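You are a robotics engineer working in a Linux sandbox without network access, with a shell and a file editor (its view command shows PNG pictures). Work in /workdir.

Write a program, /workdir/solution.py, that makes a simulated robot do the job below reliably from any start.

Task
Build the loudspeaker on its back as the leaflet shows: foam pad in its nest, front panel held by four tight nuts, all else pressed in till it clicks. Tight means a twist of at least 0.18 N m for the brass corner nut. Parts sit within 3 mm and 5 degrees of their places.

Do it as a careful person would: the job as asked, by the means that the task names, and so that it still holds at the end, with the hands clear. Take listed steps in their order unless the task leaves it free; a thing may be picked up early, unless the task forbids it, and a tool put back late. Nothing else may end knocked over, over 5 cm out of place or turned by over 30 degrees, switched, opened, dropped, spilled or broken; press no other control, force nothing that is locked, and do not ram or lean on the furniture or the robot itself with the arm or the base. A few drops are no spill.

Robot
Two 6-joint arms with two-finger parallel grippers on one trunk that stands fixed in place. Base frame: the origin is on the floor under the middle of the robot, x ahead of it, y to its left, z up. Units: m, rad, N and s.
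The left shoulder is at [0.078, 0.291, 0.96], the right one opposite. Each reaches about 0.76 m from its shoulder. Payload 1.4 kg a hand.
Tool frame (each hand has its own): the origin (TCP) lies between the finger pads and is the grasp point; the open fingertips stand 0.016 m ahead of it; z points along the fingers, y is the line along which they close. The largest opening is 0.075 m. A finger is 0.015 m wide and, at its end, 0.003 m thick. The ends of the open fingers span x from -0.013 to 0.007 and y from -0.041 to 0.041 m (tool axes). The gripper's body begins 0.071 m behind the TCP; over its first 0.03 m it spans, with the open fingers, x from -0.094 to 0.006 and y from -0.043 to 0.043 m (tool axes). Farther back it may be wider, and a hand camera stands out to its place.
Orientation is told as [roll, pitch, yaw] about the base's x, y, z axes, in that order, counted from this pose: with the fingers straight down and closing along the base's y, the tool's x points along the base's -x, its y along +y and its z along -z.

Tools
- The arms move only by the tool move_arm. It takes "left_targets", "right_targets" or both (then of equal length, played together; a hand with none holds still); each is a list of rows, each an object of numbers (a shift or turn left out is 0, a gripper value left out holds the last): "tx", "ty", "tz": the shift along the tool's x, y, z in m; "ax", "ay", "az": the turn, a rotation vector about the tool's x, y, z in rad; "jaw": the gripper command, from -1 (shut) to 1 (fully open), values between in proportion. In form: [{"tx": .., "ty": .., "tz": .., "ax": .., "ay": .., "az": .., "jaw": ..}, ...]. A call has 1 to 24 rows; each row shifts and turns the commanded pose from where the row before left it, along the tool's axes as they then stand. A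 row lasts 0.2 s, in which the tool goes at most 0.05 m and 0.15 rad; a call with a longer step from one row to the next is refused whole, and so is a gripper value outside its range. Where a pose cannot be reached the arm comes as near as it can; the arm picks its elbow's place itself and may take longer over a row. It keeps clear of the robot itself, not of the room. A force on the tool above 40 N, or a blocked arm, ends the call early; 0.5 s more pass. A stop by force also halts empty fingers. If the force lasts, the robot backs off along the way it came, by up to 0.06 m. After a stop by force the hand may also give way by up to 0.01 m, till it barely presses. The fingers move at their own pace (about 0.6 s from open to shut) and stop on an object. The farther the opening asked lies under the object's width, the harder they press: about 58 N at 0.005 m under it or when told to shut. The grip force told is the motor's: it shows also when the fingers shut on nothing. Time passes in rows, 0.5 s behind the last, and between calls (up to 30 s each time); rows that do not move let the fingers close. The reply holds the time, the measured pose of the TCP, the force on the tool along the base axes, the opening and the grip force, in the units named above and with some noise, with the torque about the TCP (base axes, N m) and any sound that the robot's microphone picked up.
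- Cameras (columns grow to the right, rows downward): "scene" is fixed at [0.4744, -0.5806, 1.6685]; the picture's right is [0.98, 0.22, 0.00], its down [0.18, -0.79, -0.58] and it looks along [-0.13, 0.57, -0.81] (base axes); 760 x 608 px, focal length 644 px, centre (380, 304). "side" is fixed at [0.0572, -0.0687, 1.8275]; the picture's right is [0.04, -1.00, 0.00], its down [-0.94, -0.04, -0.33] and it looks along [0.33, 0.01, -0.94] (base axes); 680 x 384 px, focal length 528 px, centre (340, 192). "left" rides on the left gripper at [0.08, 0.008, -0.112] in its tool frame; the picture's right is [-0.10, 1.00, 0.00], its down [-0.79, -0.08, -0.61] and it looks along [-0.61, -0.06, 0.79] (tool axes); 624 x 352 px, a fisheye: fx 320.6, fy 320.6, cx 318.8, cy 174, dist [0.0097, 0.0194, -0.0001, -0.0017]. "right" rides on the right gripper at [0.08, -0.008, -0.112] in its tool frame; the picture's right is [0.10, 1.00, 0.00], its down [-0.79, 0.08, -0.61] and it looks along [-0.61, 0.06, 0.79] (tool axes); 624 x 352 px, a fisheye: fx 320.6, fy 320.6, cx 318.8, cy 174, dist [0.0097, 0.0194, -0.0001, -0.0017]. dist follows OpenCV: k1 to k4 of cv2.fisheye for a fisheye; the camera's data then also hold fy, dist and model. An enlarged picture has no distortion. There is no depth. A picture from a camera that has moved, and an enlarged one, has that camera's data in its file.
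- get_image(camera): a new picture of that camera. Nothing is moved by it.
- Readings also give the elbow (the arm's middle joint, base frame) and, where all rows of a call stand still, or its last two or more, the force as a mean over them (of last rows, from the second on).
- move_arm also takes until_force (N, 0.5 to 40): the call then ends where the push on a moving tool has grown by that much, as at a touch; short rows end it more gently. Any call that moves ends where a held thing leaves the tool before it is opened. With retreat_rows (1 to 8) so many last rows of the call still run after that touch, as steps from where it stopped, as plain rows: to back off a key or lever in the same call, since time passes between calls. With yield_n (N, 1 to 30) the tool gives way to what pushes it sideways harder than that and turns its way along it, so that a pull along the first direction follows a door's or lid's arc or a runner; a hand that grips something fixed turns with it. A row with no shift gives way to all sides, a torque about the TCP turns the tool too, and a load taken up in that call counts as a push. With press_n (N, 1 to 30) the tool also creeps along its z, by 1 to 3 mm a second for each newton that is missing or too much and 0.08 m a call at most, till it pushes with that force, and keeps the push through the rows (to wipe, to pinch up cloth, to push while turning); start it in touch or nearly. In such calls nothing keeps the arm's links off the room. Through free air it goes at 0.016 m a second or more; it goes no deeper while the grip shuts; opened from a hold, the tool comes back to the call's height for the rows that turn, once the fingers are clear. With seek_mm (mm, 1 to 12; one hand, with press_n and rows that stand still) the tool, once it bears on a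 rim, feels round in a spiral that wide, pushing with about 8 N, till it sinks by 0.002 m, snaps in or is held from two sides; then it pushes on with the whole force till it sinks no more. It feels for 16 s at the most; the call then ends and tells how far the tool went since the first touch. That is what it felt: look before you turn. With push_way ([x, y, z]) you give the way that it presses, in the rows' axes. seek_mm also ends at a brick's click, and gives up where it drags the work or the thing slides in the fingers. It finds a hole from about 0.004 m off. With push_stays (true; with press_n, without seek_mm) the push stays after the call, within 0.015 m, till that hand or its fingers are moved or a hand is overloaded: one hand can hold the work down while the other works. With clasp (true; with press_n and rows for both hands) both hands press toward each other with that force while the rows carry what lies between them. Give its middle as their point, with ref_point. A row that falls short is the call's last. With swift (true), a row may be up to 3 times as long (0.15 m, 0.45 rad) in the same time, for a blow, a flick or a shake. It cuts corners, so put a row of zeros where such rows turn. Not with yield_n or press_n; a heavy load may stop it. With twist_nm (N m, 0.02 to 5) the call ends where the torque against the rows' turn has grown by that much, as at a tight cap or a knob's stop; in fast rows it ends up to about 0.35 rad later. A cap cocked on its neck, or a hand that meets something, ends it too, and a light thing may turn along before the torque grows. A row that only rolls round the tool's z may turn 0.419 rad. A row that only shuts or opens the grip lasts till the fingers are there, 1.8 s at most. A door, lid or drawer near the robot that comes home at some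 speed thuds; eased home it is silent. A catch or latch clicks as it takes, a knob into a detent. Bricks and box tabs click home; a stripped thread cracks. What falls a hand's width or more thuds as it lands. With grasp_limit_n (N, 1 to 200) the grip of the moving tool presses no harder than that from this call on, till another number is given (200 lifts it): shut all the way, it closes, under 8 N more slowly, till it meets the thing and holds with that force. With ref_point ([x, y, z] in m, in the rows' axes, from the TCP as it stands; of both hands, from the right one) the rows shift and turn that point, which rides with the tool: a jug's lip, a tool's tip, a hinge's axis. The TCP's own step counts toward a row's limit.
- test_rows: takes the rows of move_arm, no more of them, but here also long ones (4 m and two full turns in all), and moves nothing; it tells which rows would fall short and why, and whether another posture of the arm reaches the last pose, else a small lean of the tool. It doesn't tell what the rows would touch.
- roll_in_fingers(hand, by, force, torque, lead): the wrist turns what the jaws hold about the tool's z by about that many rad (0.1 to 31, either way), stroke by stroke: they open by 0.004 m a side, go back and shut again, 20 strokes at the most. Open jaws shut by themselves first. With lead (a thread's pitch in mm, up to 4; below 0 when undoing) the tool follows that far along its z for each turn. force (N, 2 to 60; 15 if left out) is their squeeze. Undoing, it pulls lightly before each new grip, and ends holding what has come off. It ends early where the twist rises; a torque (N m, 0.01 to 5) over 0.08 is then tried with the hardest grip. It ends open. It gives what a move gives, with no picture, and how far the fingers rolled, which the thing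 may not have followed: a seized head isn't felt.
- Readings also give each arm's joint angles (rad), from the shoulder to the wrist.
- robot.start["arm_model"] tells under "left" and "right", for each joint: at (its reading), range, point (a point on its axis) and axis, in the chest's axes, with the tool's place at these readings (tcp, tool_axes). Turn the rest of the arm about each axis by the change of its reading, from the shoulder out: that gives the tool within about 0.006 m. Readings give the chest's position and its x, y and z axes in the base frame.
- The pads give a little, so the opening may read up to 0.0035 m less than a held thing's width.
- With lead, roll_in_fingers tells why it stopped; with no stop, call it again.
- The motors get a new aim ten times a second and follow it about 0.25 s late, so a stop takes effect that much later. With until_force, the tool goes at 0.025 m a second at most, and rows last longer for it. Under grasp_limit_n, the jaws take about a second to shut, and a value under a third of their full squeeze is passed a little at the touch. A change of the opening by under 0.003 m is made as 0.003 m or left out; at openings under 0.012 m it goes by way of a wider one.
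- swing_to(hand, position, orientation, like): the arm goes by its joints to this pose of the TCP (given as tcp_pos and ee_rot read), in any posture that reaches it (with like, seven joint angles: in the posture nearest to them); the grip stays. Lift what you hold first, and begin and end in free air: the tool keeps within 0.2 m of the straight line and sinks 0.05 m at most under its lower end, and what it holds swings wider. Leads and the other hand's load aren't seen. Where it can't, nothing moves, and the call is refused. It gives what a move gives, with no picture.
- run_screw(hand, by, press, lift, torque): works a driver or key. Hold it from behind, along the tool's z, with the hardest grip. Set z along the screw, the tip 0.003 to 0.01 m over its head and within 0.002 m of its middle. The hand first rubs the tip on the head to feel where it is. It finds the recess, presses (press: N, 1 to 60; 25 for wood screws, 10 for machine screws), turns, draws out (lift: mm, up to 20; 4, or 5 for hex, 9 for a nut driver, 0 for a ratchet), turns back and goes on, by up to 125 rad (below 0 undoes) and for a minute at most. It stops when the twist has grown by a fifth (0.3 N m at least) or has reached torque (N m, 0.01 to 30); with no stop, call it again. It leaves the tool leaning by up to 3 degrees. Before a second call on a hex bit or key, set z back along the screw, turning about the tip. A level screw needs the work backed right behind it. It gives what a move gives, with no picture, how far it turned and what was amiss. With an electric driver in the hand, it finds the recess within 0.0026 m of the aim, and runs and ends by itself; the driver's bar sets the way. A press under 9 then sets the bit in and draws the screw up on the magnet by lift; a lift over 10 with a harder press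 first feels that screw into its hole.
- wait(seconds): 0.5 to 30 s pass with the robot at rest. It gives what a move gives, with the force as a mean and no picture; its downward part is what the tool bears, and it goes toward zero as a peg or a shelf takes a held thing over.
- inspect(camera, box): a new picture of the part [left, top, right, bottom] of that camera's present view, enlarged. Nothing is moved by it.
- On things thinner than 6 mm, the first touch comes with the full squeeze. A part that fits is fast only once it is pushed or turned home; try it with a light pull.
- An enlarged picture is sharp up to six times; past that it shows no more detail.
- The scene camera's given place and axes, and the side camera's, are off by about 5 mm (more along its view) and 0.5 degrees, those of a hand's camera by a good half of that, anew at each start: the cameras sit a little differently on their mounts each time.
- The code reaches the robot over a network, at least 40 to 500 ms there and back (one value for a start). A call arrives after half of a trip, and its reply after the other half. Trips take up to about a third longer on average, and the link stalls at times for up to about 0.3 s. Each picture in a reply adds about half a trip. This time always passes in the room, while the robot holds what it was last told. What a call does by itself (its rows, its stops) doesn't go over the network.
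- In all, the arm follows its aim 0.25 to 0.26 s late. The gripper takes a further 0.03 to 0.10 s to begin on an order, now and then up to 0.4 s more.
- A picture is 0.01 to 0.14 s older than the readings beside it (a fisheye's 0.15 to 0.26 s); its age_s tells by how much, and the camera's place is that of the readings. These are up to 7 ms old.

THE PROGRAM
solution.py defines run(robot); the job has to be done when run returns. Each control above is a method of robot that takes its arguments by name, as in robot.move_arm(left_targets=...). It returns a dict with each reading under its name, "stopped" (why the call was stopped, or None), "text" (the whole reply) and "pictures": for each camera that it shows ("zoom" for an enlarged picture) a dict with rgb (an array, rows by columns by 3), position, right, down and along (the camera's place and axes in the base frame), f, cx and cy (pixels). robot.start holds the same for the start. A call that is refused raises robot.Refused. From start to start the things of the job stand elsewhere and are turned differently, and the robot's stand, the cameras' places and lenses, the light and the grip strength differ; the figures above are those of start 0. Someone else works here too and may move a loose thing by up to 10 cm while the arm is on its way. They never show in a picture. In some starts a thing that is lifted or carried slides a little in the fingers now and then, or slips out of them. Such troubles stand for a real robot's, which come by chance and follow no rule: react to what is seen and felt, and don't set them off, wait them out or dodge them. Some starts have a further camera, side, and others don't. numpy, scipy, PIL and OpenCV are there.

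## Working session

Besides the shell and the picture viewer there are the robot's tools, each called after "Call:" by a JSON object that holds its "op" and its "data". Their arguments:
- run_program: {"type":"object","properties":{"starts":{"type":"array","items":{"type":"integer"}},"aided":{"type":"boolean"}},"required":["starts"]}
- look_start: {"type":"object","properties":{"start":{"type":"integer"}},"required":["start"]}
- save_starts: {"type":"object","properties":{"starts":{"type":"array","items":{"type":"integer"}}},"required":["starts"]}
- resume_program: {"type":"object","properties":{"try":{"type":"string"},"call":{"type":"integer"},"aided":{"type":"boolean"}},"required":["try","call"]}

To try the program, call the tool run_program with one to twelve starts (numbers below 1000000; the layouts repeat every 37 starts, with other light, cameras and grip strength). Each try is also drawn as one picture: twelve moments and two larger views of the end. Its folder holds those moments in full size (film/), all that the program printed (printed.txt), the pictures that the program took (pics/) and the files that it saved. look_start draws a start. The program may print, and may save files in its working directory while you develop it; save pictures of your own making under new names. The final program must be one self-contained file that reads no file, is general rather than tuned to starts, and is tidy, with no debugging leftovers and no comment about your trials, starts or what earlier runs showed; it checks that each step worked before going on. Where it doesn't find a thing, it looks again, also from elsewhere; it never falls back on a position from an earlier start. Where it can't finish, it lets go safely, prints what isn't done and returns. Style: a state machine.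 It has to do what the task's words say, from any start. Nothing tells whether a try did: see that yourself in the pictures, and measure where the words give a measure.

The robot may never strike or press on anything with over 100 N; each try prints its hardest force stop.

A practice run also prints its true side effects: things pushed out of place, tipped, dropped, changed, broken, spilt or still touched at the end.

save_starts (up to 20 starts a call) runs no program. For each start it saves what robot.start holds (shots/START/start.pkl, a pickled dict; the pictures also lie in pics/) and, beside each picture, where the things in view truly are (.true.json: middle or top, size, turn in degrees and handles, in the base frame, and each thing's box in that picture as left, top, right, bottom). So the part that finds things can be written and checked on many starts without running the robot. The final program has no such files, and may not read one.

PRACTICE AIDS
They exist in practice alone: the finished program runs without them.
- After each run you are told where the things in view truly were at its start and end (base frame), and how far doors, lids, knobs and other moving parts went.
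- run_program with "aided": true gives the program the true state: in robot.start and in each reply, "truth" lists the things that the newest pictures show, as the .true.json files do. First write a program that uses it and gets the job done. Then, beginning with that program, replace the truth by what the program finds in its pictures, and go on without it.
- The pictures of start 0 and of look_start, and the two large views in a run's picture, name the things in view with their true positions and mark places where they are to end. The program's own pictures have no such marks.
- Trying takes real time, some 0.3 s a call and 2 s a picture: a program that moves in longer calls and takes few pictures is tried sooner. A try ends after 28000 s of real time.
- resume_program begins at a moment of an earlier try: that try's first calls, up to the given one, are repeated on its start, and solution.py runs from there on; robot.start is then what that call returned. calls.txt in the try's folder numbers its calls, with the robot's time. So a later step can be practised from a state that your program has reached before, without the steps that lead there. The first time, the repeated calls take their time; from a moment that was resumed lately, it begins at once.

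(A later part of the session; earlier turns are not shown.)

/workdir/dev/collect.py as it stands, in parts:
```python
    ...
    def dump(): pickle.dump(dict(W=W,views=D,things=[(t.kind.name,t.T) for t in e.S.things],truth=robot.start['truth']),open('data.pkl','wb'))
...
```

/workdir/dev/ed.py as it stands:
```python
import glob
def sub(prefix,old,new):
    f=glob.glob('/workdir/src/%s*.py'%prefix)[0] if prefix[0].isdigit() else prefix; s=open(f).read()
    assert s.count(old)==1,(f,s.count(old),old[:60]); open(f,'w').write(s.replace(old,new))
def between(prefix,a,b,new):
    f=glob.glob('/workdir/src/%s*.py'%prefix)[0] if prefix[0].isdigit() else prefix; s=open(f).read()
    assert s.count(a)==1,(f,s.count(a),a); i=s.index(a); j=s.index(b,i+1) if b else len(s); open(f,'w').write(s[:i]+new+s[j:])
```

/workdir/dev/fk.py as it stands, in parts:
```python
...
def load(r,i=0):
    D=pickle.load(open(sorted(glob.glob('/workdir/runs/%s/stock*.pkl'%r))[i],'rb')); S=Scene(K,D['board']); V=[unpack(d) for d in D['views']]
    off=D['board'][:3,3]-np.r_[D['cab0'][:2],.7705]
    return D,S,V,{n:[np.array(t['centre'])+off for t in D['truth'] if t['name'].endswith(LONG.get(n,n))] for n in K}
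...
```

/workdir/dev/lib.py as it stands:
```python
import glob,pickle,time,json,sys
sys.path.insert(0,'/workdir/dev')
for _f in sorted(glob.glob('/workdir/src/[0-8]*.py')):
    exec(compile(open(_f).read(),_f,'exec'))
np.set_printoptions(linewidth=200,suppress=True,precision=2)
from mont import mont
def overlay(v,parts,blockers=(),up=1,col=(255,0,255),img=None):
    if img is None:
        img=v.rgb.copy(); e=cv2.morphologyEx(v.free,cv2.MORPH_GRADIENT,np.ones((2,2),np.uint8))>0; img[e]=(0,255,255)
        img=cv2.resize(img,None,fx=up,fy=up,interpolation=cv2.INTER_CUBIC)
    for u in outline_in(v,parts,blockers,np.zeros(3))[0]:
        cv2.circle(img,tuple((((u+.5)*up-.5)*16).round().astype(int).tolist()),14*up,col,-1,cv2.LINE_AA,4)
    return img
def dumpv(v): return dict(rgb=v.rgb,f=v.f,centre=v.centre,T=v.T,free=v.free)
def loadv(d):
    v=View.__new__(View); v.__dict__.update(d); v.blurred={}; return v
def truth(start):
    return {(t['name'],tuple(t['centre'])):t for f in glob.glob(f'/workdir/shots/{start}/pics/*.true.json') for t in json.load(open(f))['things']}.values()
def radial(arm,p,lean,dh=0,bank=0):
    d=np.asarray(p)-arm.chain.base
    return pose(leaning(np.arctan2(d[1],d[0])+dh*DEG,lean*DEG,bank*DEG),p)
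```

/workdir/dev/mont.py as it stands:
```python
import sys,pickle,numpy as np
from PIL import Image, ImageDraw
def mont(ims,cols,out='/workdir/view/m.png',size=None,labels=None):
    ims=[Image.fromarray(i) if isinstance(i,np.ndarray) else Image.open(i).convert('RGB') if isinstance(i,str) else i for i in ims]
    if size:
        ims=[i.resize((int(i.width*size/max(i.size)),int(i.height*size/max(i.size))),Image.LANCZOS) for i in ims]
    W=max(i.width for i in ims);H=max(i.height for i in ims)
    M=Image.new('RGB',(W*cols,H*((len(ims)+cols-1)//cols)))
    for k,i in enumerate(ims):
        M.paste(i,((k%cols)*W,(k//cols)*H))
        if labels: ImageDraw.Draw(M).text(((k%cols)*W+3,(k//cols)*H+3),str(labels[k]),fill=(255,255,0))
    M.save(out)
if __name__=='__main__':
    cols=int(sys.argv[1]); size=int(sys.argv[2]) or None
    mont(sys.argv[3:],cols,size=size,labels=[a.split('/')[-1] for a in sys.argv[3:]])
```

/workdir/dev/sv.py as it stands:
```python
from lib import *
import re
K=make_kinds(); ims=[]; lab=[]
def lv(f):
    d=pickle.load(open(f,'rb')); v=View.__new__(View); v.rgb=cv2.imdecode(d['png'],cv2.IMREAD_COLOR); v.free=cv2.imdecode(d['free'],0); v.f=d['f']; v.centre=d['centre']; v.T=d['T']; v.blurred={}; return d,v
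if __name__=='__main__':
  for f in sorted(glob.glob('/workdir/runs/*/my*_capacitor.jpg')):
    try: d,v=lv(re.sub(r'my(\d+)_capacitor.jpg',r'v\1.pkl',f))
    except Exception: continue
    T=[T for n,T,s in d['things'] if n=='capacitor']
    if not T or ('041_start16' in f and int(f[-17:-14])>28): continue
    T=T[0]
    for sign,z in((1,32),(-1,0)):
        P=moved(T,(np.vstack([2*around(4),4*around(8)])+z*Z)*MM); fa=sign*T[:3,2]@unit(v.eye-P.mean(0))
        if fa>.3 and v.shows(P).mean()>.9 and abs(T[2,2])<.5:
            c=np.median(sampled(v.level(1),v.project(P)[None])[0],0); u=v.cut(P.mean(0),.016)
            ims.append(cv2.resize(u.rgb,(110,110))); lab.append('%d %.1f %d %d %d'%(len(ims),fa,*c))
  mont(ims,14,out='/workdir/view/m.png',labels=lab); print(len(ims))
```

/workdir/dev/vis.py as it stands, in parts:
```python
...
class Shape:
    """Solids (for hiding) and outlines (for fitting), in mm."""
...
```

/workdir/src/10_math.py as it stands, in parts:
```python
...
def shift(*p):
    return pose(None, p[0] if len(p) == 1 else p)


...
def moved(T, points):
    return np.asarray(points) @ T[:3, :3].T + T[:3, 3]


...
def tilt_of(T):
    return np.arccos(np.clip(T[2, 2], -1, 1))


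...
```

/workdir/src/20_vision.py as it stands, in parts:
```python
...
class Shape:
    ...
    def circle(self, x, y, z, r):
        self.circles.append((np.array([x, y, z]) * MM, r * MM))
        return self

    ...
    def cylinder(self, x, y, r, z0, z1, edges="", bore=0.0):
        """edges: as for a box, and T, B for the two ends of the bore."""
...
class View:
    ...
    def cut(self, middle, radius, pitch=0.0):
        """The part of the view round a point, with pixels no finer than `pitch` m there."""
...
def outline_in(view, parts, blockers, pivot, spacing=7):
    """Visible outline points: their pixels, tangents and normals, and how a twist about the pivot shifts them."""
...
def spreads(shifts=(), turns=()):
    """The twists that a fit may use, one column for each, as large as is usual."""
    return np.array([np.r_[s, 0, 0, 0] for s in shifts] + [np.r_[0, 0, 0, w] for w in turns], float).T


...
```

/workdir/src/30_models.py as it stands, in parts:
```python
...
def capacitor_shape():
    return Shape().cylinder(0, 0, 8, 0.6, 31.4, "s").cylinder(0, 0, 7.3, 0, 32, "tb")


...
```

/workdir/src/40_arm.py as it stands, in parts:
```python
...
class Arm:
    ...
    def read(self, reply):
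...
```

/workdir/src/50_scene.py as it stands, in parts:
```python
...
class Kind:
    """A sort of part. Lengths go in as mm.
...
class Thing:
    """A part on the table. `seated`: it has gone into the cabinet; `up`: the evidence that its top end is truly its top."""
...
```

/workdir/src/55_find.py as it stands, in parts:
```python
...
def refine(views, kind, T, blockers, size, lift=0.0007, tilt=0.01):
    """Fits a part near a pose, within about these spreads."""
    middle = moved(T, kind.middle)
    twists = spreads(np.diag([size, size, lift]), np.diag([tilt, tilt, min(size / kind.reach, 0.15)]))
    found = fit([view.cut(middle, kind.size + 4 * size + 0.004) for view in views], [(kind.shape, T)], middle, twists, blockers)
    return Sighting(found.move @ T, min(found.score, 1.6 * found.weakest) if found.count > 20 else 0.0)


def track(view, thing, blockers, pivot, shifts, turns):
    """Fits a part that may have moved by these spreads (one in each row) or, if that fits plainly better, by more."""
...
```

View /workdir/view/m.png

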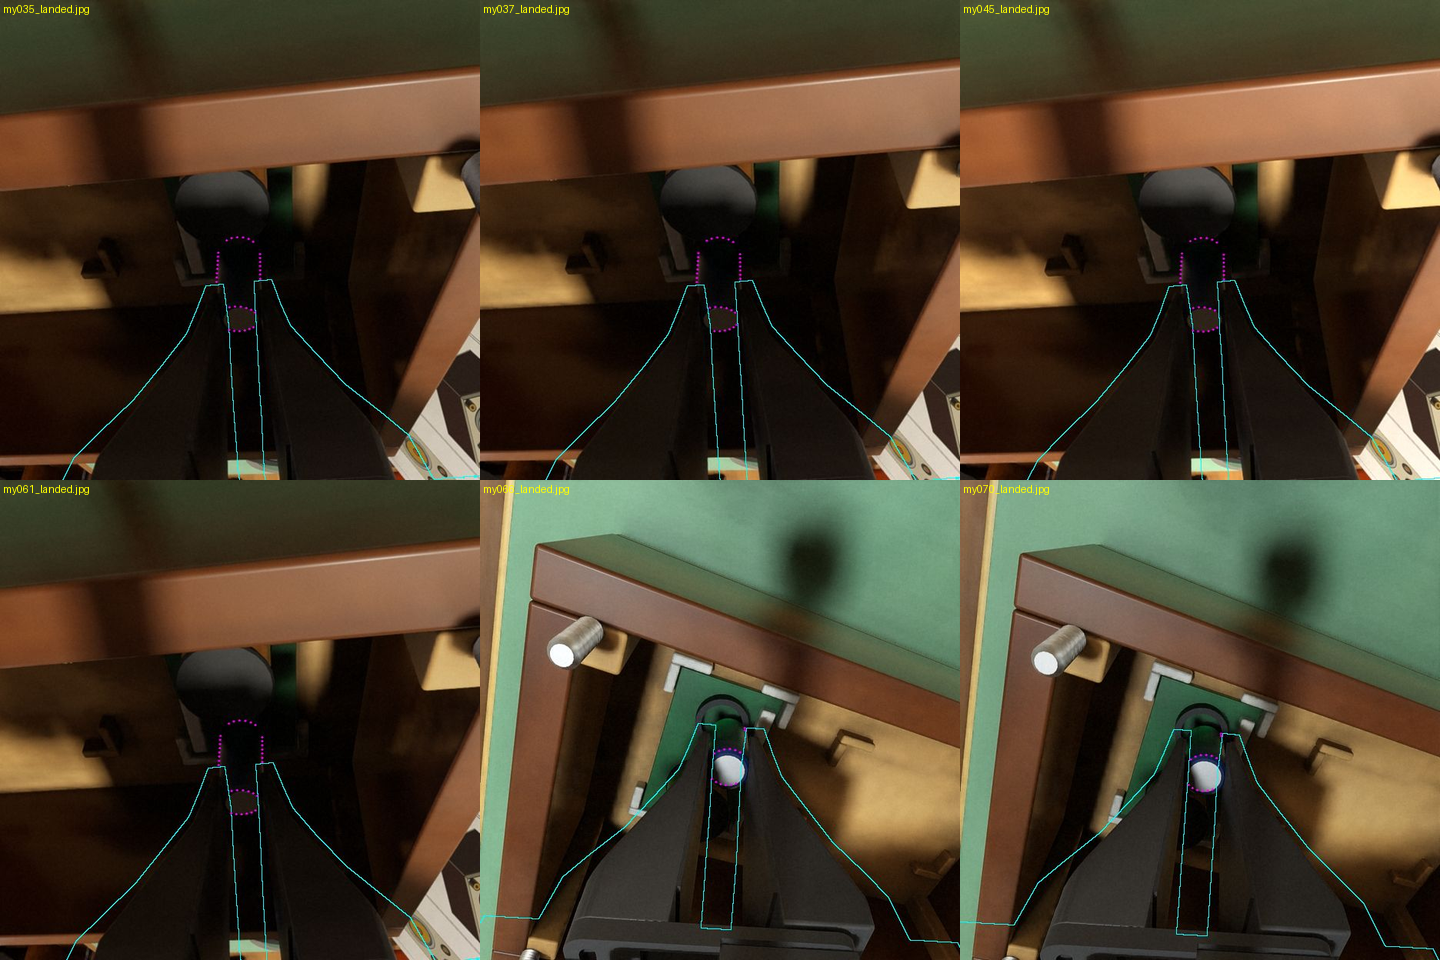

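```bash
cd /workdir/dev; cat > pg.py <<'E'
import re,glob,sys
rows={}
for d in sorted(sum([glob.glob('/workdir/runs/%s_start*'%r) for r in sys.argv[1:]],[])):
    s=open(d+'/log.txt').read()
    for m in re.finditer(r'jaw 0 -> .*\n(?:   silver.*\n)?   see (\w+) . (\S+) (\S+) moved \[(.*?)\] (\S+)deg tilt (\d+) err \[(.*?)\] y\S+ t(\d+) (#\d+)\n(?:INSERT.*\n((?: .*\n)*))?',s):
        if m[10] is None or m[1] not in('capacitor','tube'): continue
        h=re.findall(r'held (\S+) \[(.*?)\] w \S+ err \[(.*?)\] y\S+ t(\d+)',m[10])
        rows.setdefault(m[1],[]).append('%s %s%s %s rot%s est%s true%s | '%(d[-11:].replace('start',''),m[2],m[9],m[3],m[5],m[6],m[8])+' '.join('%s r%.1f t%s'%(a,float(b.split()[4])*.0573,t) for a,b,e,t in h))
for k,v in rows.items(): print(k,*v,sep='\n')
E
python3 pg.py 041 042; sed -n '/^def settle/,$p' ../src/20_vision.py
```

```text
capacitor
/041_0 -0/24/0#17 0.62 rot0.4 est2 true0 | 0.77 r0.1 t2 0.73 r0.5 t1
/041_1 0/28/-0#20 0.61 rot0.3 est2 true0 | 0.78 r0.7 t2 0.00 r0.0 t2
041_10 0/35/0#43 0.59 rot3.8 est4 true1 | 0.67 r-0.6 t5 0.76 r0.7 t3
041_11 -0/22/2#27 0.64 rot1.0 est3 true1 | 0.83 r-1.3 t3 0.71 r0.3 t2
041_16 126/-42/-0#17 0.79 rot1.4 est85 true90 | 0.00 r0.0 t4 0.00 r0.0 t4
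041_19 -45/28/0#18 0.75 rot0.3 est3 true1 | 0.82 r-1.2 t3 0.89 r0.9 t1
/041_3 45/25/0#19 0.58 rot1.9 est2 true0 | 0.77 r-0.8 t2 0.74 r3.6 t1
/041_5 0/25/-0#23 0.63 rot4.0 est5 true1 | 0.73 r-1.9 t5 0.80 r0.6 t3
042_14 30/15/0#29 0.55 rot5.3 est5 true0 | 0.54 r0.1 t5 0.56 r1.2 t5
042_14 60/21/-1#65 0.68 rot2.4 est2 true1 | 0.70 r-1.7 t3 0.72 r0.9 t1
042_16 46/20/0#24 0.69 rot2.1 est2 true0 | 0.55 r0.7 t2 0.73 r0.5 t3
/042_2 14/19/0#18 0.72 rot3.6 est4 true0 | 0.76 r-2.7 t5 0.70 r1.1 t1
/042_7 121/-6/-1#60 0.05 rot0.0 est0 true1 | 0.60 r0.2 t2 0.54 r0.6 t4
/042_7 151/12/4#82 0.00 rot0.0 est14 true5 | 0.89 r9.6 t12 0.00 r0.0 t3
tube
/041_0 88/36/0#174 0.62 rot0.6 est86 true86 | 0.73 r0.3 t1 0.75 r-0.2 t0
/041_0 -91/51/1#190 0.76 rot1.1 est86 true86 | 0.85 r-0.2 t1 0.87 r0.0 t1
/041_1 -136/-44/4#189 0.72 rot12.6 est86 true86 | 0.71 r-0.3 t1 0.65 r0.1 t1
/041_1 -90/-41/1#203 0.72 rot1.3 est86 true86 | 0.73 r-0.1 t0 0.67 r0.0 t0
041_10 105/0/-0#223 0.39 rot0.6 est1 true0 | 0.50 r1.4 t0 0.52 r0.1 t2
041_10 -89/-39/-0#237 0.70 rot2.6 est86 true86 | 0.69 r-0.2 t0 0.65 r-0.0 t0
041_11 -90/-39/1#211 0.68 rot1.2 est86 true86 | 0.78 r0.1 t0 0.72 r-0.1 t0
041_11 -0/35/-0#221 0.60 rot0.6 est1 true0 | 0.63 r0.1 t1 0.61 r0.2 t1
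041_19 -135/-37/0#171 0.78 rot1.0 est86 true86 | 0.74 r0.2 t0 0.69 r-0.0 t0
041_19 81/-31/0#181 0.58 rot0.5 est71 true70 | 0.61 r0.2 t1 0.57 r0.0 t1
/041_3 -89/40/0#186 0.78 rot1.7 est86 true86 | 0.78 r-0.2 t1 0.86 r0.0 t1
/041_3 -121/-10/0#196 0.52 rot0.2 est0 true0 | 0.52 r0.3 t0 0.55 r0.9 t0
/041_5 122/39/-0#227 0.64 rot0.8 est86 true86 | 0.81 r-1.5 t1 0.82 r0.7 t1
/041_5 -14/30/0#237 0.59 rot1.0 est1 true0 | 0.58 r0.2 t2 0.53 r-0.1 t2
042_14 136/-36/-1#94 0.65 rot0.1 est86 true86 | 0.75 r-0.8 t2 0.74 r0.1 t1
042_14 4/-26/-1#106 0.74 rot0.1 est86 true86 | 0.53 r0.1 t0 0.62 r-0.4 t1
042_16 -170/-23/0#41 0.67 rot1.3 est86 true86 | 0.67 r0.1 t1 0.69 r-0.2 t0
042_16 -135/-36/1#53 0.75 rot1.2 est86 true86 | 0.80 r0.0 t0 0.75 r0.0 t0
/042_2 67/-24/0#41 0.73 rot1.3 est84 true86 | 0.68 r0.7 t2 0.56 r-0.7 t2
/042_2 -99/-41/-0#53 0.71 rot2.0 est91 true90 | 0.78 r-0.1 t0 0.72 r-0.0 t0
/042_7 4/41/0#99 0.69 rot1.2 est86 true86 | 0.82 r-0.2 t1 0.83 r0.0 t0
def settle(J, strength, place, x, spent, widths):
    """Least squares on the linearised outline, each point drawn to the edges near it; x counts in spreads."""
    for width in widths:
        miss = place - (J @ x)[:, None]
        pull = strength * np.exp(-0.5 * (miss / width) ** 2)
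        total = pull.sum(1)
        weight = total / (total + 0.15) * EDGE_TRUST / width ** 2
        mean = (pull * miss).sum(1) / np.maximum(total, 1e-9)
        x = x + np.linalg.solve(J.T @ (J * weight[:, None]) + np.eye(len(x)), J.T @ (weight * mean) - x - spent)
    hits = (strength * np.exp(-0.5 * ((place - (J @ x)[:, None]) / 1.2) ** 2)).max(1)
    return x, hits, weight


def promising(J, strength, reach):
    """A few different twists that lay much of the outline on edges, by random search."""
    soft = gaussian_filter1d(maximum_filter1d(strength, 3, axis=1), 1.2, axis=1)
    soft[:, [0, -1]] = 0
    tries = RNG.normal(size=(2000, J.shape[1])) * RNG.uniform(0.4, 1.3, (2000, 1))
    for scatter in (0.25, 0.1, 0):
        worth = soft[np.arange(len(J)), np.clip((tries @ J.T + reach + 0.5).astype(int), 0, 2 * reach)].sum(1)
        tries = tries[np.argsort(0.5 * (tries ** 2).sum(1) - EDGE_TRUST * worth)[:40]]
        if scatter:
            tries = np.vstack([tries] + [tries + RNG.normal(size=tries.shape) * scatter for _ in range(25)])
    starts = [np.zeros(J.shape[1])]
    for x in tries:
        if len(starts) < 7 and all(np.abs(J @ (x - other)).mean() > 1.5 for other in starts):
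            starts.append(x)
    return starts


def spreads(shifts=(), turns=()):
    """The twists that a fit may use, one column for each, as large as is usual."""
    return np.array([np.r_[s, 0, 0, 0] for s in shifts] + [np.r_[0, 0, 0, w] for w in turns], float).T


def weakest(normals, hits):
    """The share of hits among the outline's points that face the way in which the fewest have met an edge."""
    floor = 0.02 * len(hits) * np.eye(2)
    return np.linalg.eigvals(np.linalg.solve(normals.T @ normals + floor, normals.T * hits @ normals + floor * hits.mean())).real.min()


Fit = namedtuple("Fit", "move score weakest count information")


def fit(views, parts, pivot, twists, blockers=(), search=True):
    """Moves the parts together about the pivot, till their outlines lie on the edges in the pictures."""
    move, spent, spans = np.eye(4), np.zeros(twists.shape[1]), None
    for turn_no in range(6):
        now, centre = [(shape, move @ T) for shape, T in parts], moved(move, pivot)
        seen = [outline_in(view, now, blockers, centre) for view in views]
        if sum(len(o[0]) for o in seen) < 10:
            return Fit(np.eye(4), 0.0, 0.0, 0, np.zeros((6, 6)))
        if spans is None:
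            spans = [2.5 * np.percentile(np.linalg.norm(o[3] @ twists, axis=1), 75) if search and len(o[0]) else 6
                     for o in seen]
        steps = [int(np.clip(np.ceil(span / 24), 1, 6)) for span in spans]
        reach = int(np.clip(max(span / k for span, k in zip(spans, steps)) * 1.3 + 3, 7, 40))
        found = [edges_across(view, *o[:3], k, reach) + (o[3] / k,) for view, o, k in zip(views, seen, steps) if len(o[0])]
        strength, place, slopes = (np.vstack(column) for column in zip(*found))
        J = slopes @ twists
        starts = promising(J, strength, reach) if search and turn_no == 0 else [0 * spent]
        widths = (3, 2.5, 2, 1.5, 1.2, 1, 1) if turn_no < 2 else (1.5, 1.2, 1, 1, 0.8, 0.8)
        x, hits, weight = max((settle(J, strength, place, x, spent, widths) for x in starts),
                              key=lambda s: 2 * EDGE_TRUST * s[1].sum() - 0.5 * ((s[0] + spent) ** 2).sum())
        spent, twist = spent + x, twists @ x
        move = pose(turn(twist[3:]), centre + twist[:3]) @ shift(-centre) @ move
        if turn_no and max(steps) == 1 and np.abs(J @ x).max() < 0.5:
            break
        spans = [min(span / 2.5, 8 * k) for span, k in zip(spans, steps)]
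    each = zip(seen, np.split(hits, np.cumsum([len(o[0]) for o in seen])))
    balanced = sum(weakest(o[2], some) * len(some) for o, some in each if len(some)) / len(hits)
    return Fit(move, float(hits.mean()), balanced, len(hits), slopes.T @ (slopes * weight[:, None]))


def fit_hard(views, parts, pivot, twists, blockers=(), enough=0.68, tries=45):
    """As fit, but begins anew from other places till the outlines lie well."""
    best = fit(views, parts, pivot, twists, blockers)
    for attempt in range(tries):
        if best.score > enough:
            break
        twist = twists @ RNG.normal(size=twists.shape[1])
        start = pose(turn(twist[3:]), pivot + twist[:3]) @ shift(-pivot) if attempt % 3 else best.move
        found = fit(views, [(shape, start @ T) for shape, T in parts], pivot, twists, blockers)
        if found.score > best.score and found.count > best.count / 2:
            best = found._replace(move=found.move @ start)
    return best
```

```bash
cd /workdir/dev; export OMP_NUM_THREADS=1 OPENBLAS_NUM_THREADS=1; sed -n '/^def overlay/,/^def /p' lib.py | head -20; sed -n '/    def cylinder/,/    def hulls/p;/^def outline_in/,/^def settle/p' ../src/20_vision.py; cat > sv4.py <<'E'
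from sv import *
for r,n in (('042_start14',29),('041_start10',43),('041_start5',23),('042_start2',18)):
  for k in (n-1,n):
    d,v=lv('/workdir/runs/%s/v%03d.pkl'%(r,k)); T=[T for nm,T,s in d['things'] if nm=='capacitor'][0]
    u=v.cut(moved(T,[0,0,.016]),.021); s=360/u.rgb.shape[0]
    im=cv2.resize((255*(u.rgb/255.)**.5).astype(np.uint8),None,fx=s,fy=s,interpolation=cv2.INTER_CUBIC)
    for p in outline_in(u,[(K['capacitor'].shape,T)],[],T[:3,3])[0]: cv2.circle(im,tuple(((p+.5)*s-.5).round().astype(int)),1,(255,0,255),-1)
    ims.append(cv2.resize(im,(360,360))); lab.append('%s %d tilt %.1f'%(r,k,np.degrees(tilt_of(T))))
mont(ims,4,out='/workdir/view/m.png',labels=lab)
E
python3 sv4.py
```

```text
def overlay(v,parts,blockers=(),up=1,col=(255,0,255),img=None):
    if img is None:
        img=v.rgb.copy(); e=cv2.morphologyEx(v.free,cv2.MORPH_GRADIENT,np.ones((2,2),np.uint8))>0; img[e]=(0,255,255)
        img=cv2.resize(img,None,fx=up,fy=up,interpolation=cv2.INTER_CUBIC)
    for u in outline_in(v,parts,blockers,np.zeros(3))[0]:
        cv2.circle(img,tuple((((u+.5)*up-.5)*16).round().astype(int).tolist()),14*up,col,-1,cv2.LINE_AA,4)
    return img
def dumpv(v): return dict(rgb=v.rgb,f=v.f,centre=v.centre,T=v.T,free=v.free)
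    def cylinder(self, x, y, r, z0, z1, edges="", bore=0.0):
        """edges: as for a box, and T, B for the two ends of the bore."""
        holes = np.reshape([(x, y, bore)] if bore else [], (-1, 3))
        self.solids.append(("cylinder", np.array([x, y, z0]) * MM, np.array([r, r, z1]) * MM, holes * MM))
        for key, z, radius in (("t", z1, r), ("b", z0, r), ("T", z1, bore), ("B", z0, bore)):
            if key in edges:
                self.circle(x, y, z, radius)
        if "s" in edges:
            self.barrels.append((np.array([x, y]) * MM, r * MM, z0 * MM, z1 * MM))
        return self

    def hulls(self):
def outline_in(view, parts, blockers, pivot, spacing=7):
    """Visible outline points: their pixels, tangents and normals, and how a twist about the pivot shifts them."""
    points, tangents = outlines(view, parts, spacing)
    seen = unhidden(view, points, parts, blockers)
    points, tangents = points[seen], tangents[seen]
    pixels, c = view.project(points), (points - view.eye) @ view.T[:3, :3]
    along = unit(view.project(points + 1e-4 * tangents) - pixels)
    across = along[:, ::-1] * [-1, 1]
    slope = (np.c_[across, -(across * c[:, :2]).sum(1) / c[:, 2]] * view.f / c[:, 2:]) @ view.T[:3, :3].T
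    return pixels, along, across, np.c_[slope, np.cross(points - pivot, slope)], points


def edges_across(view, pixels, along, across, k, reach):
    """Strength (0 to 1) and place of the picture's edges across each outline point, in steps of k pixels."""
    line = pixels[:, None] + (np.arange(-reach - 1, reach + 2) * k)[None, :, None] * across[:, None]
    taps = [sampled(view.level(k), line + a * k * along[:, None]) for a in (-2, 0, 2)]
    colour = sum(taps) / 3
    step = np.linalg.norm(colour[:, 2:] - colour[:, :-2], axis=2)
    drift = np.linalg.norm(taps[2] - taps[0], axis=2)[:, 1:-1] / 2
    light = gaussian_filter1d(np.linalg.norm(colour, axis=2), 3, axis=1)[:, 1:-1]
    contrast = np.maximum(step - drift, 0) / (light + 60)
    left, mid, right = step[:, :-2], step[:, 1:-1], step[:, 2:]
    peak = np.pad((mid >= left) & (mid > right), ((0, 0), (1, 1)))
    between = np.pad(np.clip((left - right) / np.minimum(2 * (left - 2 * mid + right), -1e-6), -0.5, 0.5), ((0, 0), (1, 1)))
    peak &= (contrast > 0.02) & (sampled(view.free, line[:, 1:-1], cv2.INTER_NEAREST) > 0)
    return peak * contrast ** 2 / (contrast ** 2 + 0.07 ** 2), between + np.arange(-reach, reach + 1)


EDGE_TRUST = 0.15


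def settle(J, strength, place, x, spent, widths):
```

View /workdir/view/m.png

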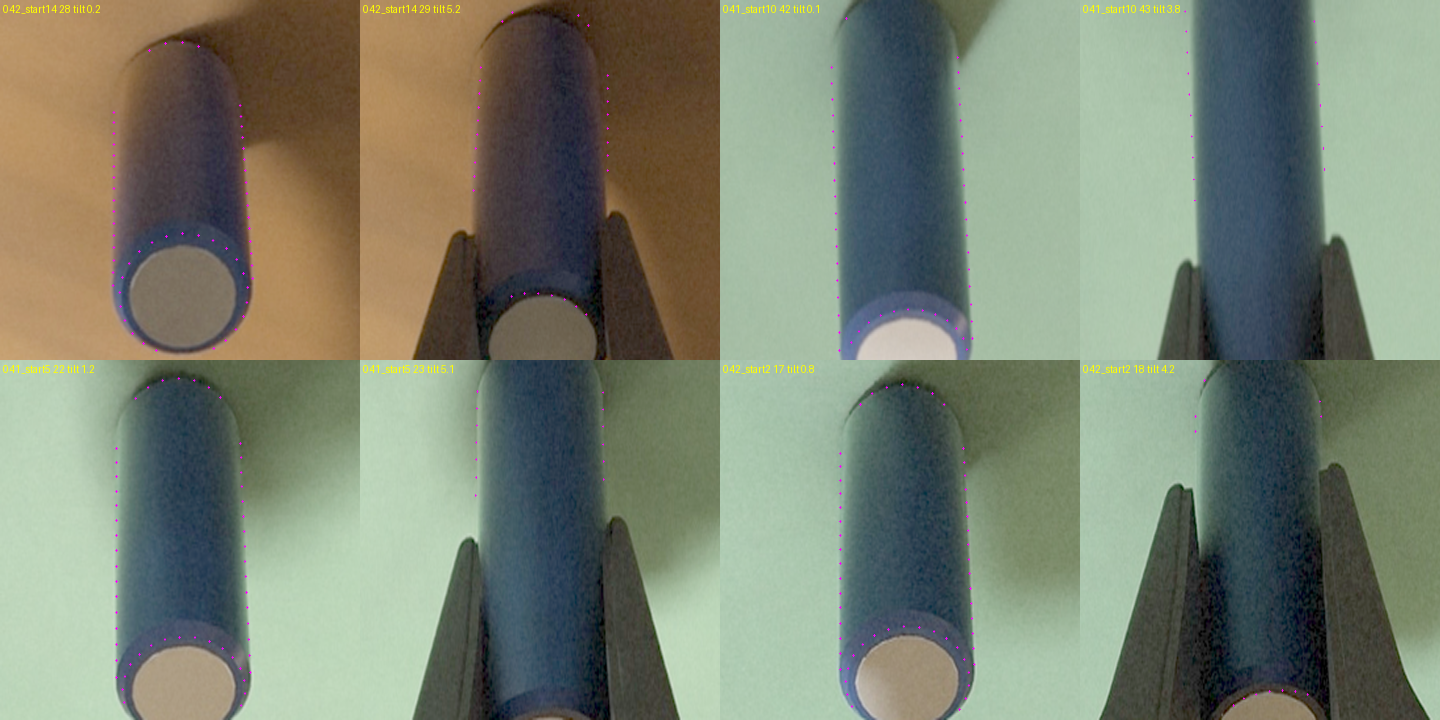

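```bash
cd /workdir/dev; export OMP_NUM_THREADS=1 OPENBLAS_NUM_THREADS=1; cat > sv5.py <<'E'
from sv import *
print([t for t in truth(0) if 'capac' in t['name']][0])
V=[];P=[]
for d0 in sorted(glob.glob('/workdir/runs/04[12]_start*')):
    s=open(d0+'/log.txt').read()
    for m in re.finditer(r'^(\w+|   jaw 0).*\n   silver.*\n   see capacitor . \S+ (\S+) moved .* tilt (\d+) err .* t(\d+) #(\d+)',s,re.M):
        if int(m[3])<7 and int(m[4])<2 and float(m[2])>.4:
            d,v=lv('%s/v%03d.pkl'%(d0,int(m[5]))); T=[T for nm,T,s in d['things'] if nm=='capacitor'][0]; c=moved(T,[0,0,.016])
            (P if 'jaw' in m[1] else V).append((v.cut(c,.035),shift(c-.016*Z),m[1]))
print(len(V),len(P))
def shape(rd=6,zd=32,zt=31,zb=.6,rb=7.3,rr=0,e='s'):
    s=Shape().cylinder(0,0,8,zb,zt,e).cylinder(0,0,rb,0,31.6,'b').circle(0,0,zd,rd)
    return s
def score(sh):
    r=[fit([v],[(sh,T)],T[:3,3],spreads(np.eye(3)*.001)) for v,T,k in V]
    return '%.3f/%.0f'%(np.mean([f.score for f in r]),np.mean([f.count for f in r]))
for rd in(5.8,5.9,6,6.1,6.2): print('rd',rd,score(shape(rd=rd)))
for zd in(31,31.5,32,32.5,33): print('zd',zd,score(shape(zd=zd)))
for zt in(30,30.4,30.8,31.2,31.6): print('zt',zt,score(shape(zt=zt,e='st')))
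for rb in(7,7.3,7.6,7.9): print('rb',rb,score(shape(rb=rb)))
pickle.dump((V,P),open('/tmp/capv.pkl','wb'))
E
python3 sv5.py
```

```text
{'name': 'blue capacitor', 'centre': [0.326, 0.311, 0.779], 'size': [0.016, 0.016, 0.032], 'yaw': 12.0, 'tilt': 90, 'foot_top_z': [0.771, 0.787], 'box': [443, 58, 472, 84]}
25 11
rd 5.8 0.607/56
rd 5.9 0.658/57
rd 6 0.692/57
rd 6.1 0.697/57
rd 6.2 0.657/58
zd 31 0.604/35
zd 31.5 0.685/57
zd 32 0.692/57
zd 32.5 0.696/57
zd 33 0.697/57
zt 30 0.627/81
zt 30.4 0.667/83
zt 30.8 0.691/86
zt 31.2 0.668/86
zt 31.6 0.616/87
rb 7 0.713/54
rb 7.3 0.692/57
rb 7.6 0.670/61
rb 7.9 0.650/66
```

```bash
cd /workdir/dev; export OMP_NUM_THREADS=1 OPENBLAS_NUM_THREADS=1; cat > sv6.py <<'E'
from sv import *
V,P=pickle.load(open('/tmp/capv.pkl','rb')); L=[]
for d0 in sorted(glob.glob('/workdir/runs/04[12]_start*')):
    s=open(d0+'/log.txt').read()
    for m in re.finditer(r'see capacitor . \S+ (\S+) moved .* tilt (\d+) err .* t(\d+) #(\d+)',s,re.M):
        if int(m[3])>60 and float(m[1])>.3 and 60<int(m[2])<120:
            d,v=lv('%s/v%03d.pkl'%(d0,int(m[4]))); T=[T for nm,T,s in d['things'] if nm=='capacitor'][0]; L.append((v.cut(moved(T,[0,0,.016]),.035),T))
L=L[::2]
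def shape(e1,e2,rb=7,c=1,r=8): return Shape().cylinder(0,0,r,c,32-c,e1).cylinder(0,0,rb,0,32,e2).circle(0,0,32.25,6.05)
for name,sh in [('old',capacitor_shape())]+[(str(a),shape(*a)) for a in [('s','b'),('s','tb'),('st','b'),('stb','b'),('stb','tb'),('stb',''),('st','b',6.7),('st','b',7,1,7.9)]]:
    k=Kind('capacitor',sh,0)
    r=[fit([v],[(sh,T)],T[:3,3],spreads(np.eye(3)*.001)) for v,T,_ in V]
    l=[[refine([v],k,T@o,[],.001).score for o in(np.eye(4),k.overturn)] for v,T in L]
    t=[track(v,Thing(k,T),[],moved(T,k.middle),np.diag([.001,.001,.0005]),np.diag([.02,.02,.05])) for v,T,_ in P]
    print(name,'stand %.2f'%np.mean([f.score for f in r]),'lying best %.2f worst %.2f min %.2f'%(np.max(l,1).mean(),np.min(l,1).mean(),np.sort(np.min(l,1))[2]),'post %.2f'%np.mean([s.score for s in t]),np.round([np.degrees(tilt_of(s.T)) for s in t],1))
E
python3 sv6.py
```

```text
old stand 0.53 lying best 0.64 worst 0.64 min 0.42 post 0.62 [2.6 3.6 3.9 4.6 0.5 1.7 5.1 5.4 2.4 1.4 2.2]
('s', 'b') stand 0.70 lying best 0.66 worst 0.54 min 0.00 post 0.64 [1.5 2.5 0.8 2.4 0.3 2.7 1.2 0.9 0.1 1.6 1.6]
('s', 'tb') stand 0.62 lying best 0.64 worst 0.56 min 0.34 post 0.66 [1.  2.6 0.8 2.4 0.7 2.6 1.2 0.8 0.1 0.8 0.4]
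('st', 'b') stand 0.70 lying best 0.62 worst 0.49 min 0.24 post 0.58 [1.4 2.3 0.8 2.4 0.7 2.6 1.1 0.9 0.1 2.  0.6]
('stb', 'b') stand 0.65 lying best 0.55 worst 0.48 min 0.30 post 0.53 [2.4 1.2 1.1 2.4 0.4 2.6 2.  0.2 1.  1.4 1.4]
('stb', 'tb') stand 0.61 lying best 0.55 worst 0.49 min 0.32 post 0.55 [2.6 1.3 0.9 2.5 0.8 2.4 1.3 0.2 0.3 1.3 1.3]
('stb', '') stand 0.66 lying best 0.54 worst 0.47 min 0.26 post 0.53 [1.3 1.2 2.8 2.4 0.8 2.9 1.  1.  0.2 1.  0.5]
('st', 'b', 6.7) stand 0.71 lying best 0.59 worst 0.49 min 0.22 post 0.59 [1.6 1.4 0.2 1.8 0.9 2.9 1.3 0.9 0.2 0.6 0.8]
('st', 'b', 7, 1, 7.9) stand 0.68 lying best 0.61 worst 0.48 min 0.25 post 0.59 [2.1 0.9 0.7 2.5 2.6 2.5 2.6 0.5 0.1 1.9 1.5]
```

```bash
cd /workdir/dev; python3 - <<'E'
from ed import *
sub('30','''cylinder(0, 0, 8, 0.6, 31.4, "s").cylinder(0, 0, 7.3, 0, 32, "tb")''','''cylinder(0, 0, 8, 1, 31, "s").cylinder(0, 0, 7, 0, 32, "tb").circle(0, 0, 32.25, 6.05)''')
E
./sl 042_start7 33 282 | cut -c1-520
```

```text
see l90/-10/1 .72 t0 e(-3.6 -2.3 -0.5) t0#1 
PLAN c55 plan crossover left 1.0 relay to [-91.3 460.2 16.5] -82/0/-0 95/0/0 G [-0.6 15.2 27.0] open [50.0 50.0] 
PICK c55 see l-81/1/0 .49 t0 e(-4.0 -2.0 -0.4) t0#2 trim -82/0/-0 [0.1 -0.7 -0.2] -> [0.1 -0.7 -0.2] 0 calls jaw 0 -> 27.6 see l-82/0/-0 .50 t0 e(-4.0 -2.1 0.2) t0#3 
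SET_DOWN c64 held.71 e(-4.7 -2.9 -0.5) t1#4 jaw 50 -> 49.6 
LOOK c73 see l-90/-10/-0 .60 t0 e(-5.2 -1.9 0.1) t0#5 
PLAN c77 plan crossover left 8.6 final 54/50/0 10/50/0 G [-7.8 14.6 30.2] open [50.0 39.0] 
PICK c77 see l54/50/0 .77 t0 e(-4.8 -4.2 -1.3) t0#6 trim 54/50/0 [-1.3 -1.5 -1.6] -> [-0.3 -0.2 -0.4] 3 calls jaw 0 -> 27.8 see l54/50/0 .72 t0 e(-5.4 -3.9 -1.5) t0#7 
INSERT c89 held.60 e(0.4 0.4 2.8) t2#8 cab.63(-2.0 0.4 -2.2) held.61 e(1.0 0.8 3.7) t2#10 cab.62(0.1 -0.2 -3.0) trim 8/45/6 [-1.2 -7.9 37.8] -> [-4.3 -1.7 14.7] 6 calls lower [-2.9 -3.9 32.3] r(-4.4 -1.7 33.3|3.5) r(-3.4 -1.0 34.1|3.8) r(-2.9 -0.7 34.3|4.3) r(-2.9 0.4 33.2|3.8) r(-2.6 -0.7 34.0|2.5) r(-2.2 -0.2 34.3|3.1) r(-2.3 0.4 33.8|2.8) r(-1.6 -0.8 33.9|4.0) r(-1.9 0.1 33.8|4.2) r(-2.0 0.2 33.4|2.8) r(-1.7 -1.4 34.5|4.0) r(-3.3 4.8 31.3|6.0) r(0.0 -9.2 31.8|3.7) r(-1.3 -10.4 30.5|4.4) r(-2.1 -4.5 29.9|5.6) r(-
RECOVER c129 
INSERT c132 held.64 e(-0.3 -0.9 3.4) t1#12 cab.61(1.2 1.0 -2.1) held.62 e(0.4 -0.0 4.3) t1#14 cab.61(-0.6 -0.6 -3.5) trim 7/45/9 [-1.1 -4.3 37.7] -> [-6.7 -2.4 14.0] 6 calls lower [-5.5 -5.1 31.4] r(-5.4 -2.2 32.9|9.8) r(-3.8 0.2 33.4|6.7) r(-2.2 1.8 33.7|4.5) r(-2.0 1.9 33.4|7.1) r(-3.5 -2.6 32.8|3.7) r(-1.9 0.5 32.5|5.3) r(-0.8 0.6 31.9|3.9) r(-1.4 -7.4 26.5|5.0) r(-2.7 -2.2 26.2|7.3) r(-0.5 -0.7 26.6|4.3) r(3.3 -5.4 27.9|3.8) r(-1.0 3.3 23.4|6.1) r(2.0 -4.9 21.9|3.1) r(1.5 -2.1 21.0|2.9) r(-0.8 1.4 19.9|2.6) r(0
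RECOVER c172 
INSERT c175 held.62 e(0.2 -0.2 3.5) t1#16 cab.64(0.2 -0.2 -2.8) held.63 e(0.2 -0.5 5.5) t1#18 cab.65(-0.1 0.4 -4.2) TROUBLE Stopped('stopped in row 5 (left hand): the force on the tool passed its limit at 40 N (the readings are from after the sto 
RECOVER c188 
SET_DOWN c192 held.67 e(-4.9 -3.9 -1.9) t1#20 jaw 50 -> 49.8 
LOOK c201 see l-90/-10/-1 .63 t1 e(-5.6 -2.9 0.1) t0#21 
PLAN c205 plan crossover left 9.4 final 55/31/0 10/30/0 G [-4.2 15.3 32.4] open [50.0 39.0] 
PICK c205 see l55/30/0 .79 t0 e(-4.6 -5.2 -0.4) t0#22 trim 55/30/0 [-1.8 1.1 -0.8] -> [-0.5 0.0 -0.1] 1 calls jaw 0 -> 27.8 see l55/30/0 .77 t0 e(-5.0 -4.2 -1.1) t0#23 
INSERT c215 held.66 e(-10.1 -0.4 2.8) t1#24 cab.56(10.8 0.1 -1.4) held.64 e(-15.3 -0.8 1.6) t1#26 cab.53(4.5 -0.1 -0.1) trim 11/31/1 [-0.5 -0.8 10.0] -> [-1.7 -0.9 -5.1] 6 calls lower [-1.8 -1.7 -0.0] in [-1.8 -1.7 -0.0] r(-2.6 -2.3 4.6|6.7) r(-2.0 -1.8 4.5|5.1) r(2.6 1.7 2.8|1.4) r(-1.5 -1.4 -1.5|4.5) in [-1.5 -1.4 -1.5] p4(-1.0 -0.1 -2.5) p9(-2.6 0.7 -4.8) p15(-4.5 0.5 -8.3) jaw 39 -> 38.8 
CHECK c242 
LOOK c242 silver 0.00 see l90/-10/1 .70 t90 e(-3.7 -1.7 1.3) t90#28 silver 0.58 see l-15/26/-0 .71 t90 e(-4.0 -0.3 0.8) t90#29 silver 0.00 see l-135/-1/0 .63 t90 e(-3.8 0.6 0.4) t90#30 
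PLAN c254 plan capacitor left 1.4 relay to [-40.1 329.0 18.0] -18/-0/-0 90/-0/0 G [-10.0 0.0 25.0] open [38.0 38.0] 
PICK c254 silver 0.00 see l-18/0/1 .53 t90 e(-4.0 -1.4 1.8) t90#31 trim -19/0/1 [0.6 0.4 -1.0] -> [0.6 0.4 -1.0] 0 calls jaw 0 -> 14.4 silver 0.00 see l-19/0/1 .59 t90 e(-4.1 -2.0 2.8) t90#32 
SET_DOWN c263 held.79 e(-3.1 -3.1 1.9) t89#33 jaw 38 -> 38.4 
LOOK c272 silver 0.00 see l90/-10/-0 .71 t90 e(-2.9 -1.1 -0.0) t90#34 silver 0.54 see l-90/26/0 .55 t90 e(-3.7 0.1 1.0) t90#35 
PLAN c279 plan capacitor left 5.8 relay to [-126.0 80.1 30.6] 89/-40/-0 -60/50/0 G [-11.8 0.0 30.6] open [38.0 27.0] 
PICK c279 silver 0.00 see l88/-40/0 .71 t90 e(-3.1 -2.4 1.1) t90#36 trim 90/-40/-0 [-1.2 -0.0 -0.6] -> [-1.2 -0.0 -0.6] 0 calls jaw 0 -> 14.6 silver 0.00 see l90/-40/-0 .75 t90 e(-2.1 -2.7 1.1) t90#37 
SET_DOWN c288 held.83 e(1.3 -0.9 1.6) t0#38 jaw 27 -> 26.4 
LOOK c297 silver 1.00 see l-150/-10/1 .42 t0 e(-1.3 0.7 0.0) t0#39 
PLAN c301 plan capacitor right 4.0 final 120/-5/0 105/-5/0 G [3.0 0.0 37.8] open [38.0 38.0] 
PICK c301 see r121/-5/-0 .15 t0 e(-1.3 0.7 0.0) t0#40 
LOOK c308 silver 1.00 see r121/-10/-0 .59 t18 e(-6.2 -9.2 -0.8) t0#41 
PLAN c310 plan capacitor right 7.2 final 120/3/-18 120/0/0 G [-4.0 0.0 38.0] open [38.0 38.0] 
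PICK c310 see r120/3/-18 .15 t18 e(-6.2 -9.2 -0.8) t0#42 trim 120/3/-18 [-0.1 3.4 0.5] -> [0.2 3.6 1.2] 3 calls jaw 0 -> 0.0 TROUBLE Lost('the fingers missed the capacitor') 
RECOVER c320 jaw 12 -> 12.0 
SEARCH c324 search tube 8 0.70[-31.0 -361.2 12.4] 0.65[86.6 -406.3 1.3] 0.41[92.9 -390.3 17.4] 0.32[44.0 21.4 30.0] 0.26[32.9 -15.5 32.1] search capacitor 8 0.52[-111.8 103.0 8.3] 
LOOK c342 silver 0.00 see l60/-10/-0 .70 t90 e(0.8 -0.0 0.6) t90#43 silver 0.00 see l-15/17/0 .53 t90 e(1.9 -1.3 0.3) t90#44 silver 0.00 see r150/8/-0 .83 t90 e(-1.5 -3.1 0.6) t90#45 
PLAN c355 plan capacitor left 8.2 relay to [-32.8 447.1 9.5] 48/-15/0 45/0/0 G [-4.0 -12.0 16.0] open [54.0 54.0] 
PICK c355 silver 0.00 see l48/-15/1 .65 t89 e(0.6 -0.1 0.8) t90#46 trim 49/-14/0 [-2.5 1.4 -0.2] -> [0.2 0.4 -0.9] 3 calls jaw 0 -> 30.8 silver 0.00 see l49/-15/0 .91 t89 e(2.3 0.7 -0.3) t90#47 
SET_DOWN c369 held.87 e(-5.3 -3.3 0.5) t90#48 jaw 54 -> 54.0 
LOOK c378 silver 0.00 see l120/-10/-0 .69 t90 e(-5.1 -3.1 1.6) t90#49 silver 0.58 see l-45/26/-0 .57 t90 e(-6.8 1.5 1.0) t90#50 silver 0.00 see l105/17/-0 .79 t90 e(-5.1 -0.8 0.3) t90#51 
PLAN c390 plan capacitor left 6.0 relay to [-126.2 80.4 29.6] 134/-35/-0 -60/55/0 G [-12.1 0.0 29.6] open [38.0 27.0] 
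PICK c390 silver 0.00 see l134/-35/-0 .78 t89 e(-4.6 -2.7 1.6) t90#52 trim 134/-34/-1 [-1.7 -2.6 -0.4] -> [1.6 -0.0 -0.0] 3 calls jaw 0 -> 15.0 silver 0.00 see l135/-34/-1 .81 t89 e(-4.7 -4.8 1.6) t90#53 
SET_DOWN c402 held.61 e(-0.9 2.4 2.4) t1#54 jaw 27 -> 27.0 
LOOK c412 silver 0.59 see r150/-10/-0 .46 t0 e(-0.3 -3.1 0.2) t0#55 
PLAN c418 plan capacitor right 3.0 final 120/-5/0 105/-5/0 G [-0.1 0.0 36.0] open [38.0 38.0] 
PICK c418 see r120/-5/-0 .33 t0 e(-0.3 -3.1 0.2) t0#56 
LOOK c422 see r105/-10/-0 .22 t0 e(-0.3 -3.1 0.2) t0#57 silver 0.51 see l-150/-1/1 .66 t0 e(-0.7 -0.6 1.3) t0#58 
PLAN c430 plan capacitor right 3.2 final 120/-5/0 105/-5/0 G [3.0 0.0 37.8] open [38.0 38.0] 
PICK c430 see r121/-5/-0 .12 t0 e(-0.7 -0.6 1.3) t0#59 trim 121/-6/-1 [-1.9 2.7 -0.5] -> [0.2 0.1 1.2] 2 calls jaw 0 -> 14.6 see r121/-6/-1 .05 t0 e(-5.0 -2.8 1.3) t1#60 
INSERT c443 held.60 e(-3.1 3.4 -2.2) t2#61 cab.71(-13.7 -1.5 -0.3) held.54 e(-7.2 1.0 -2.4) t4#63 cab.68(4.0 2.5 -1.0) peck 105/-6/1 [-0.4 -1.1 10.0] lag [1.8 46.4 -5.4 7.9 9.6 -1.4] 
```

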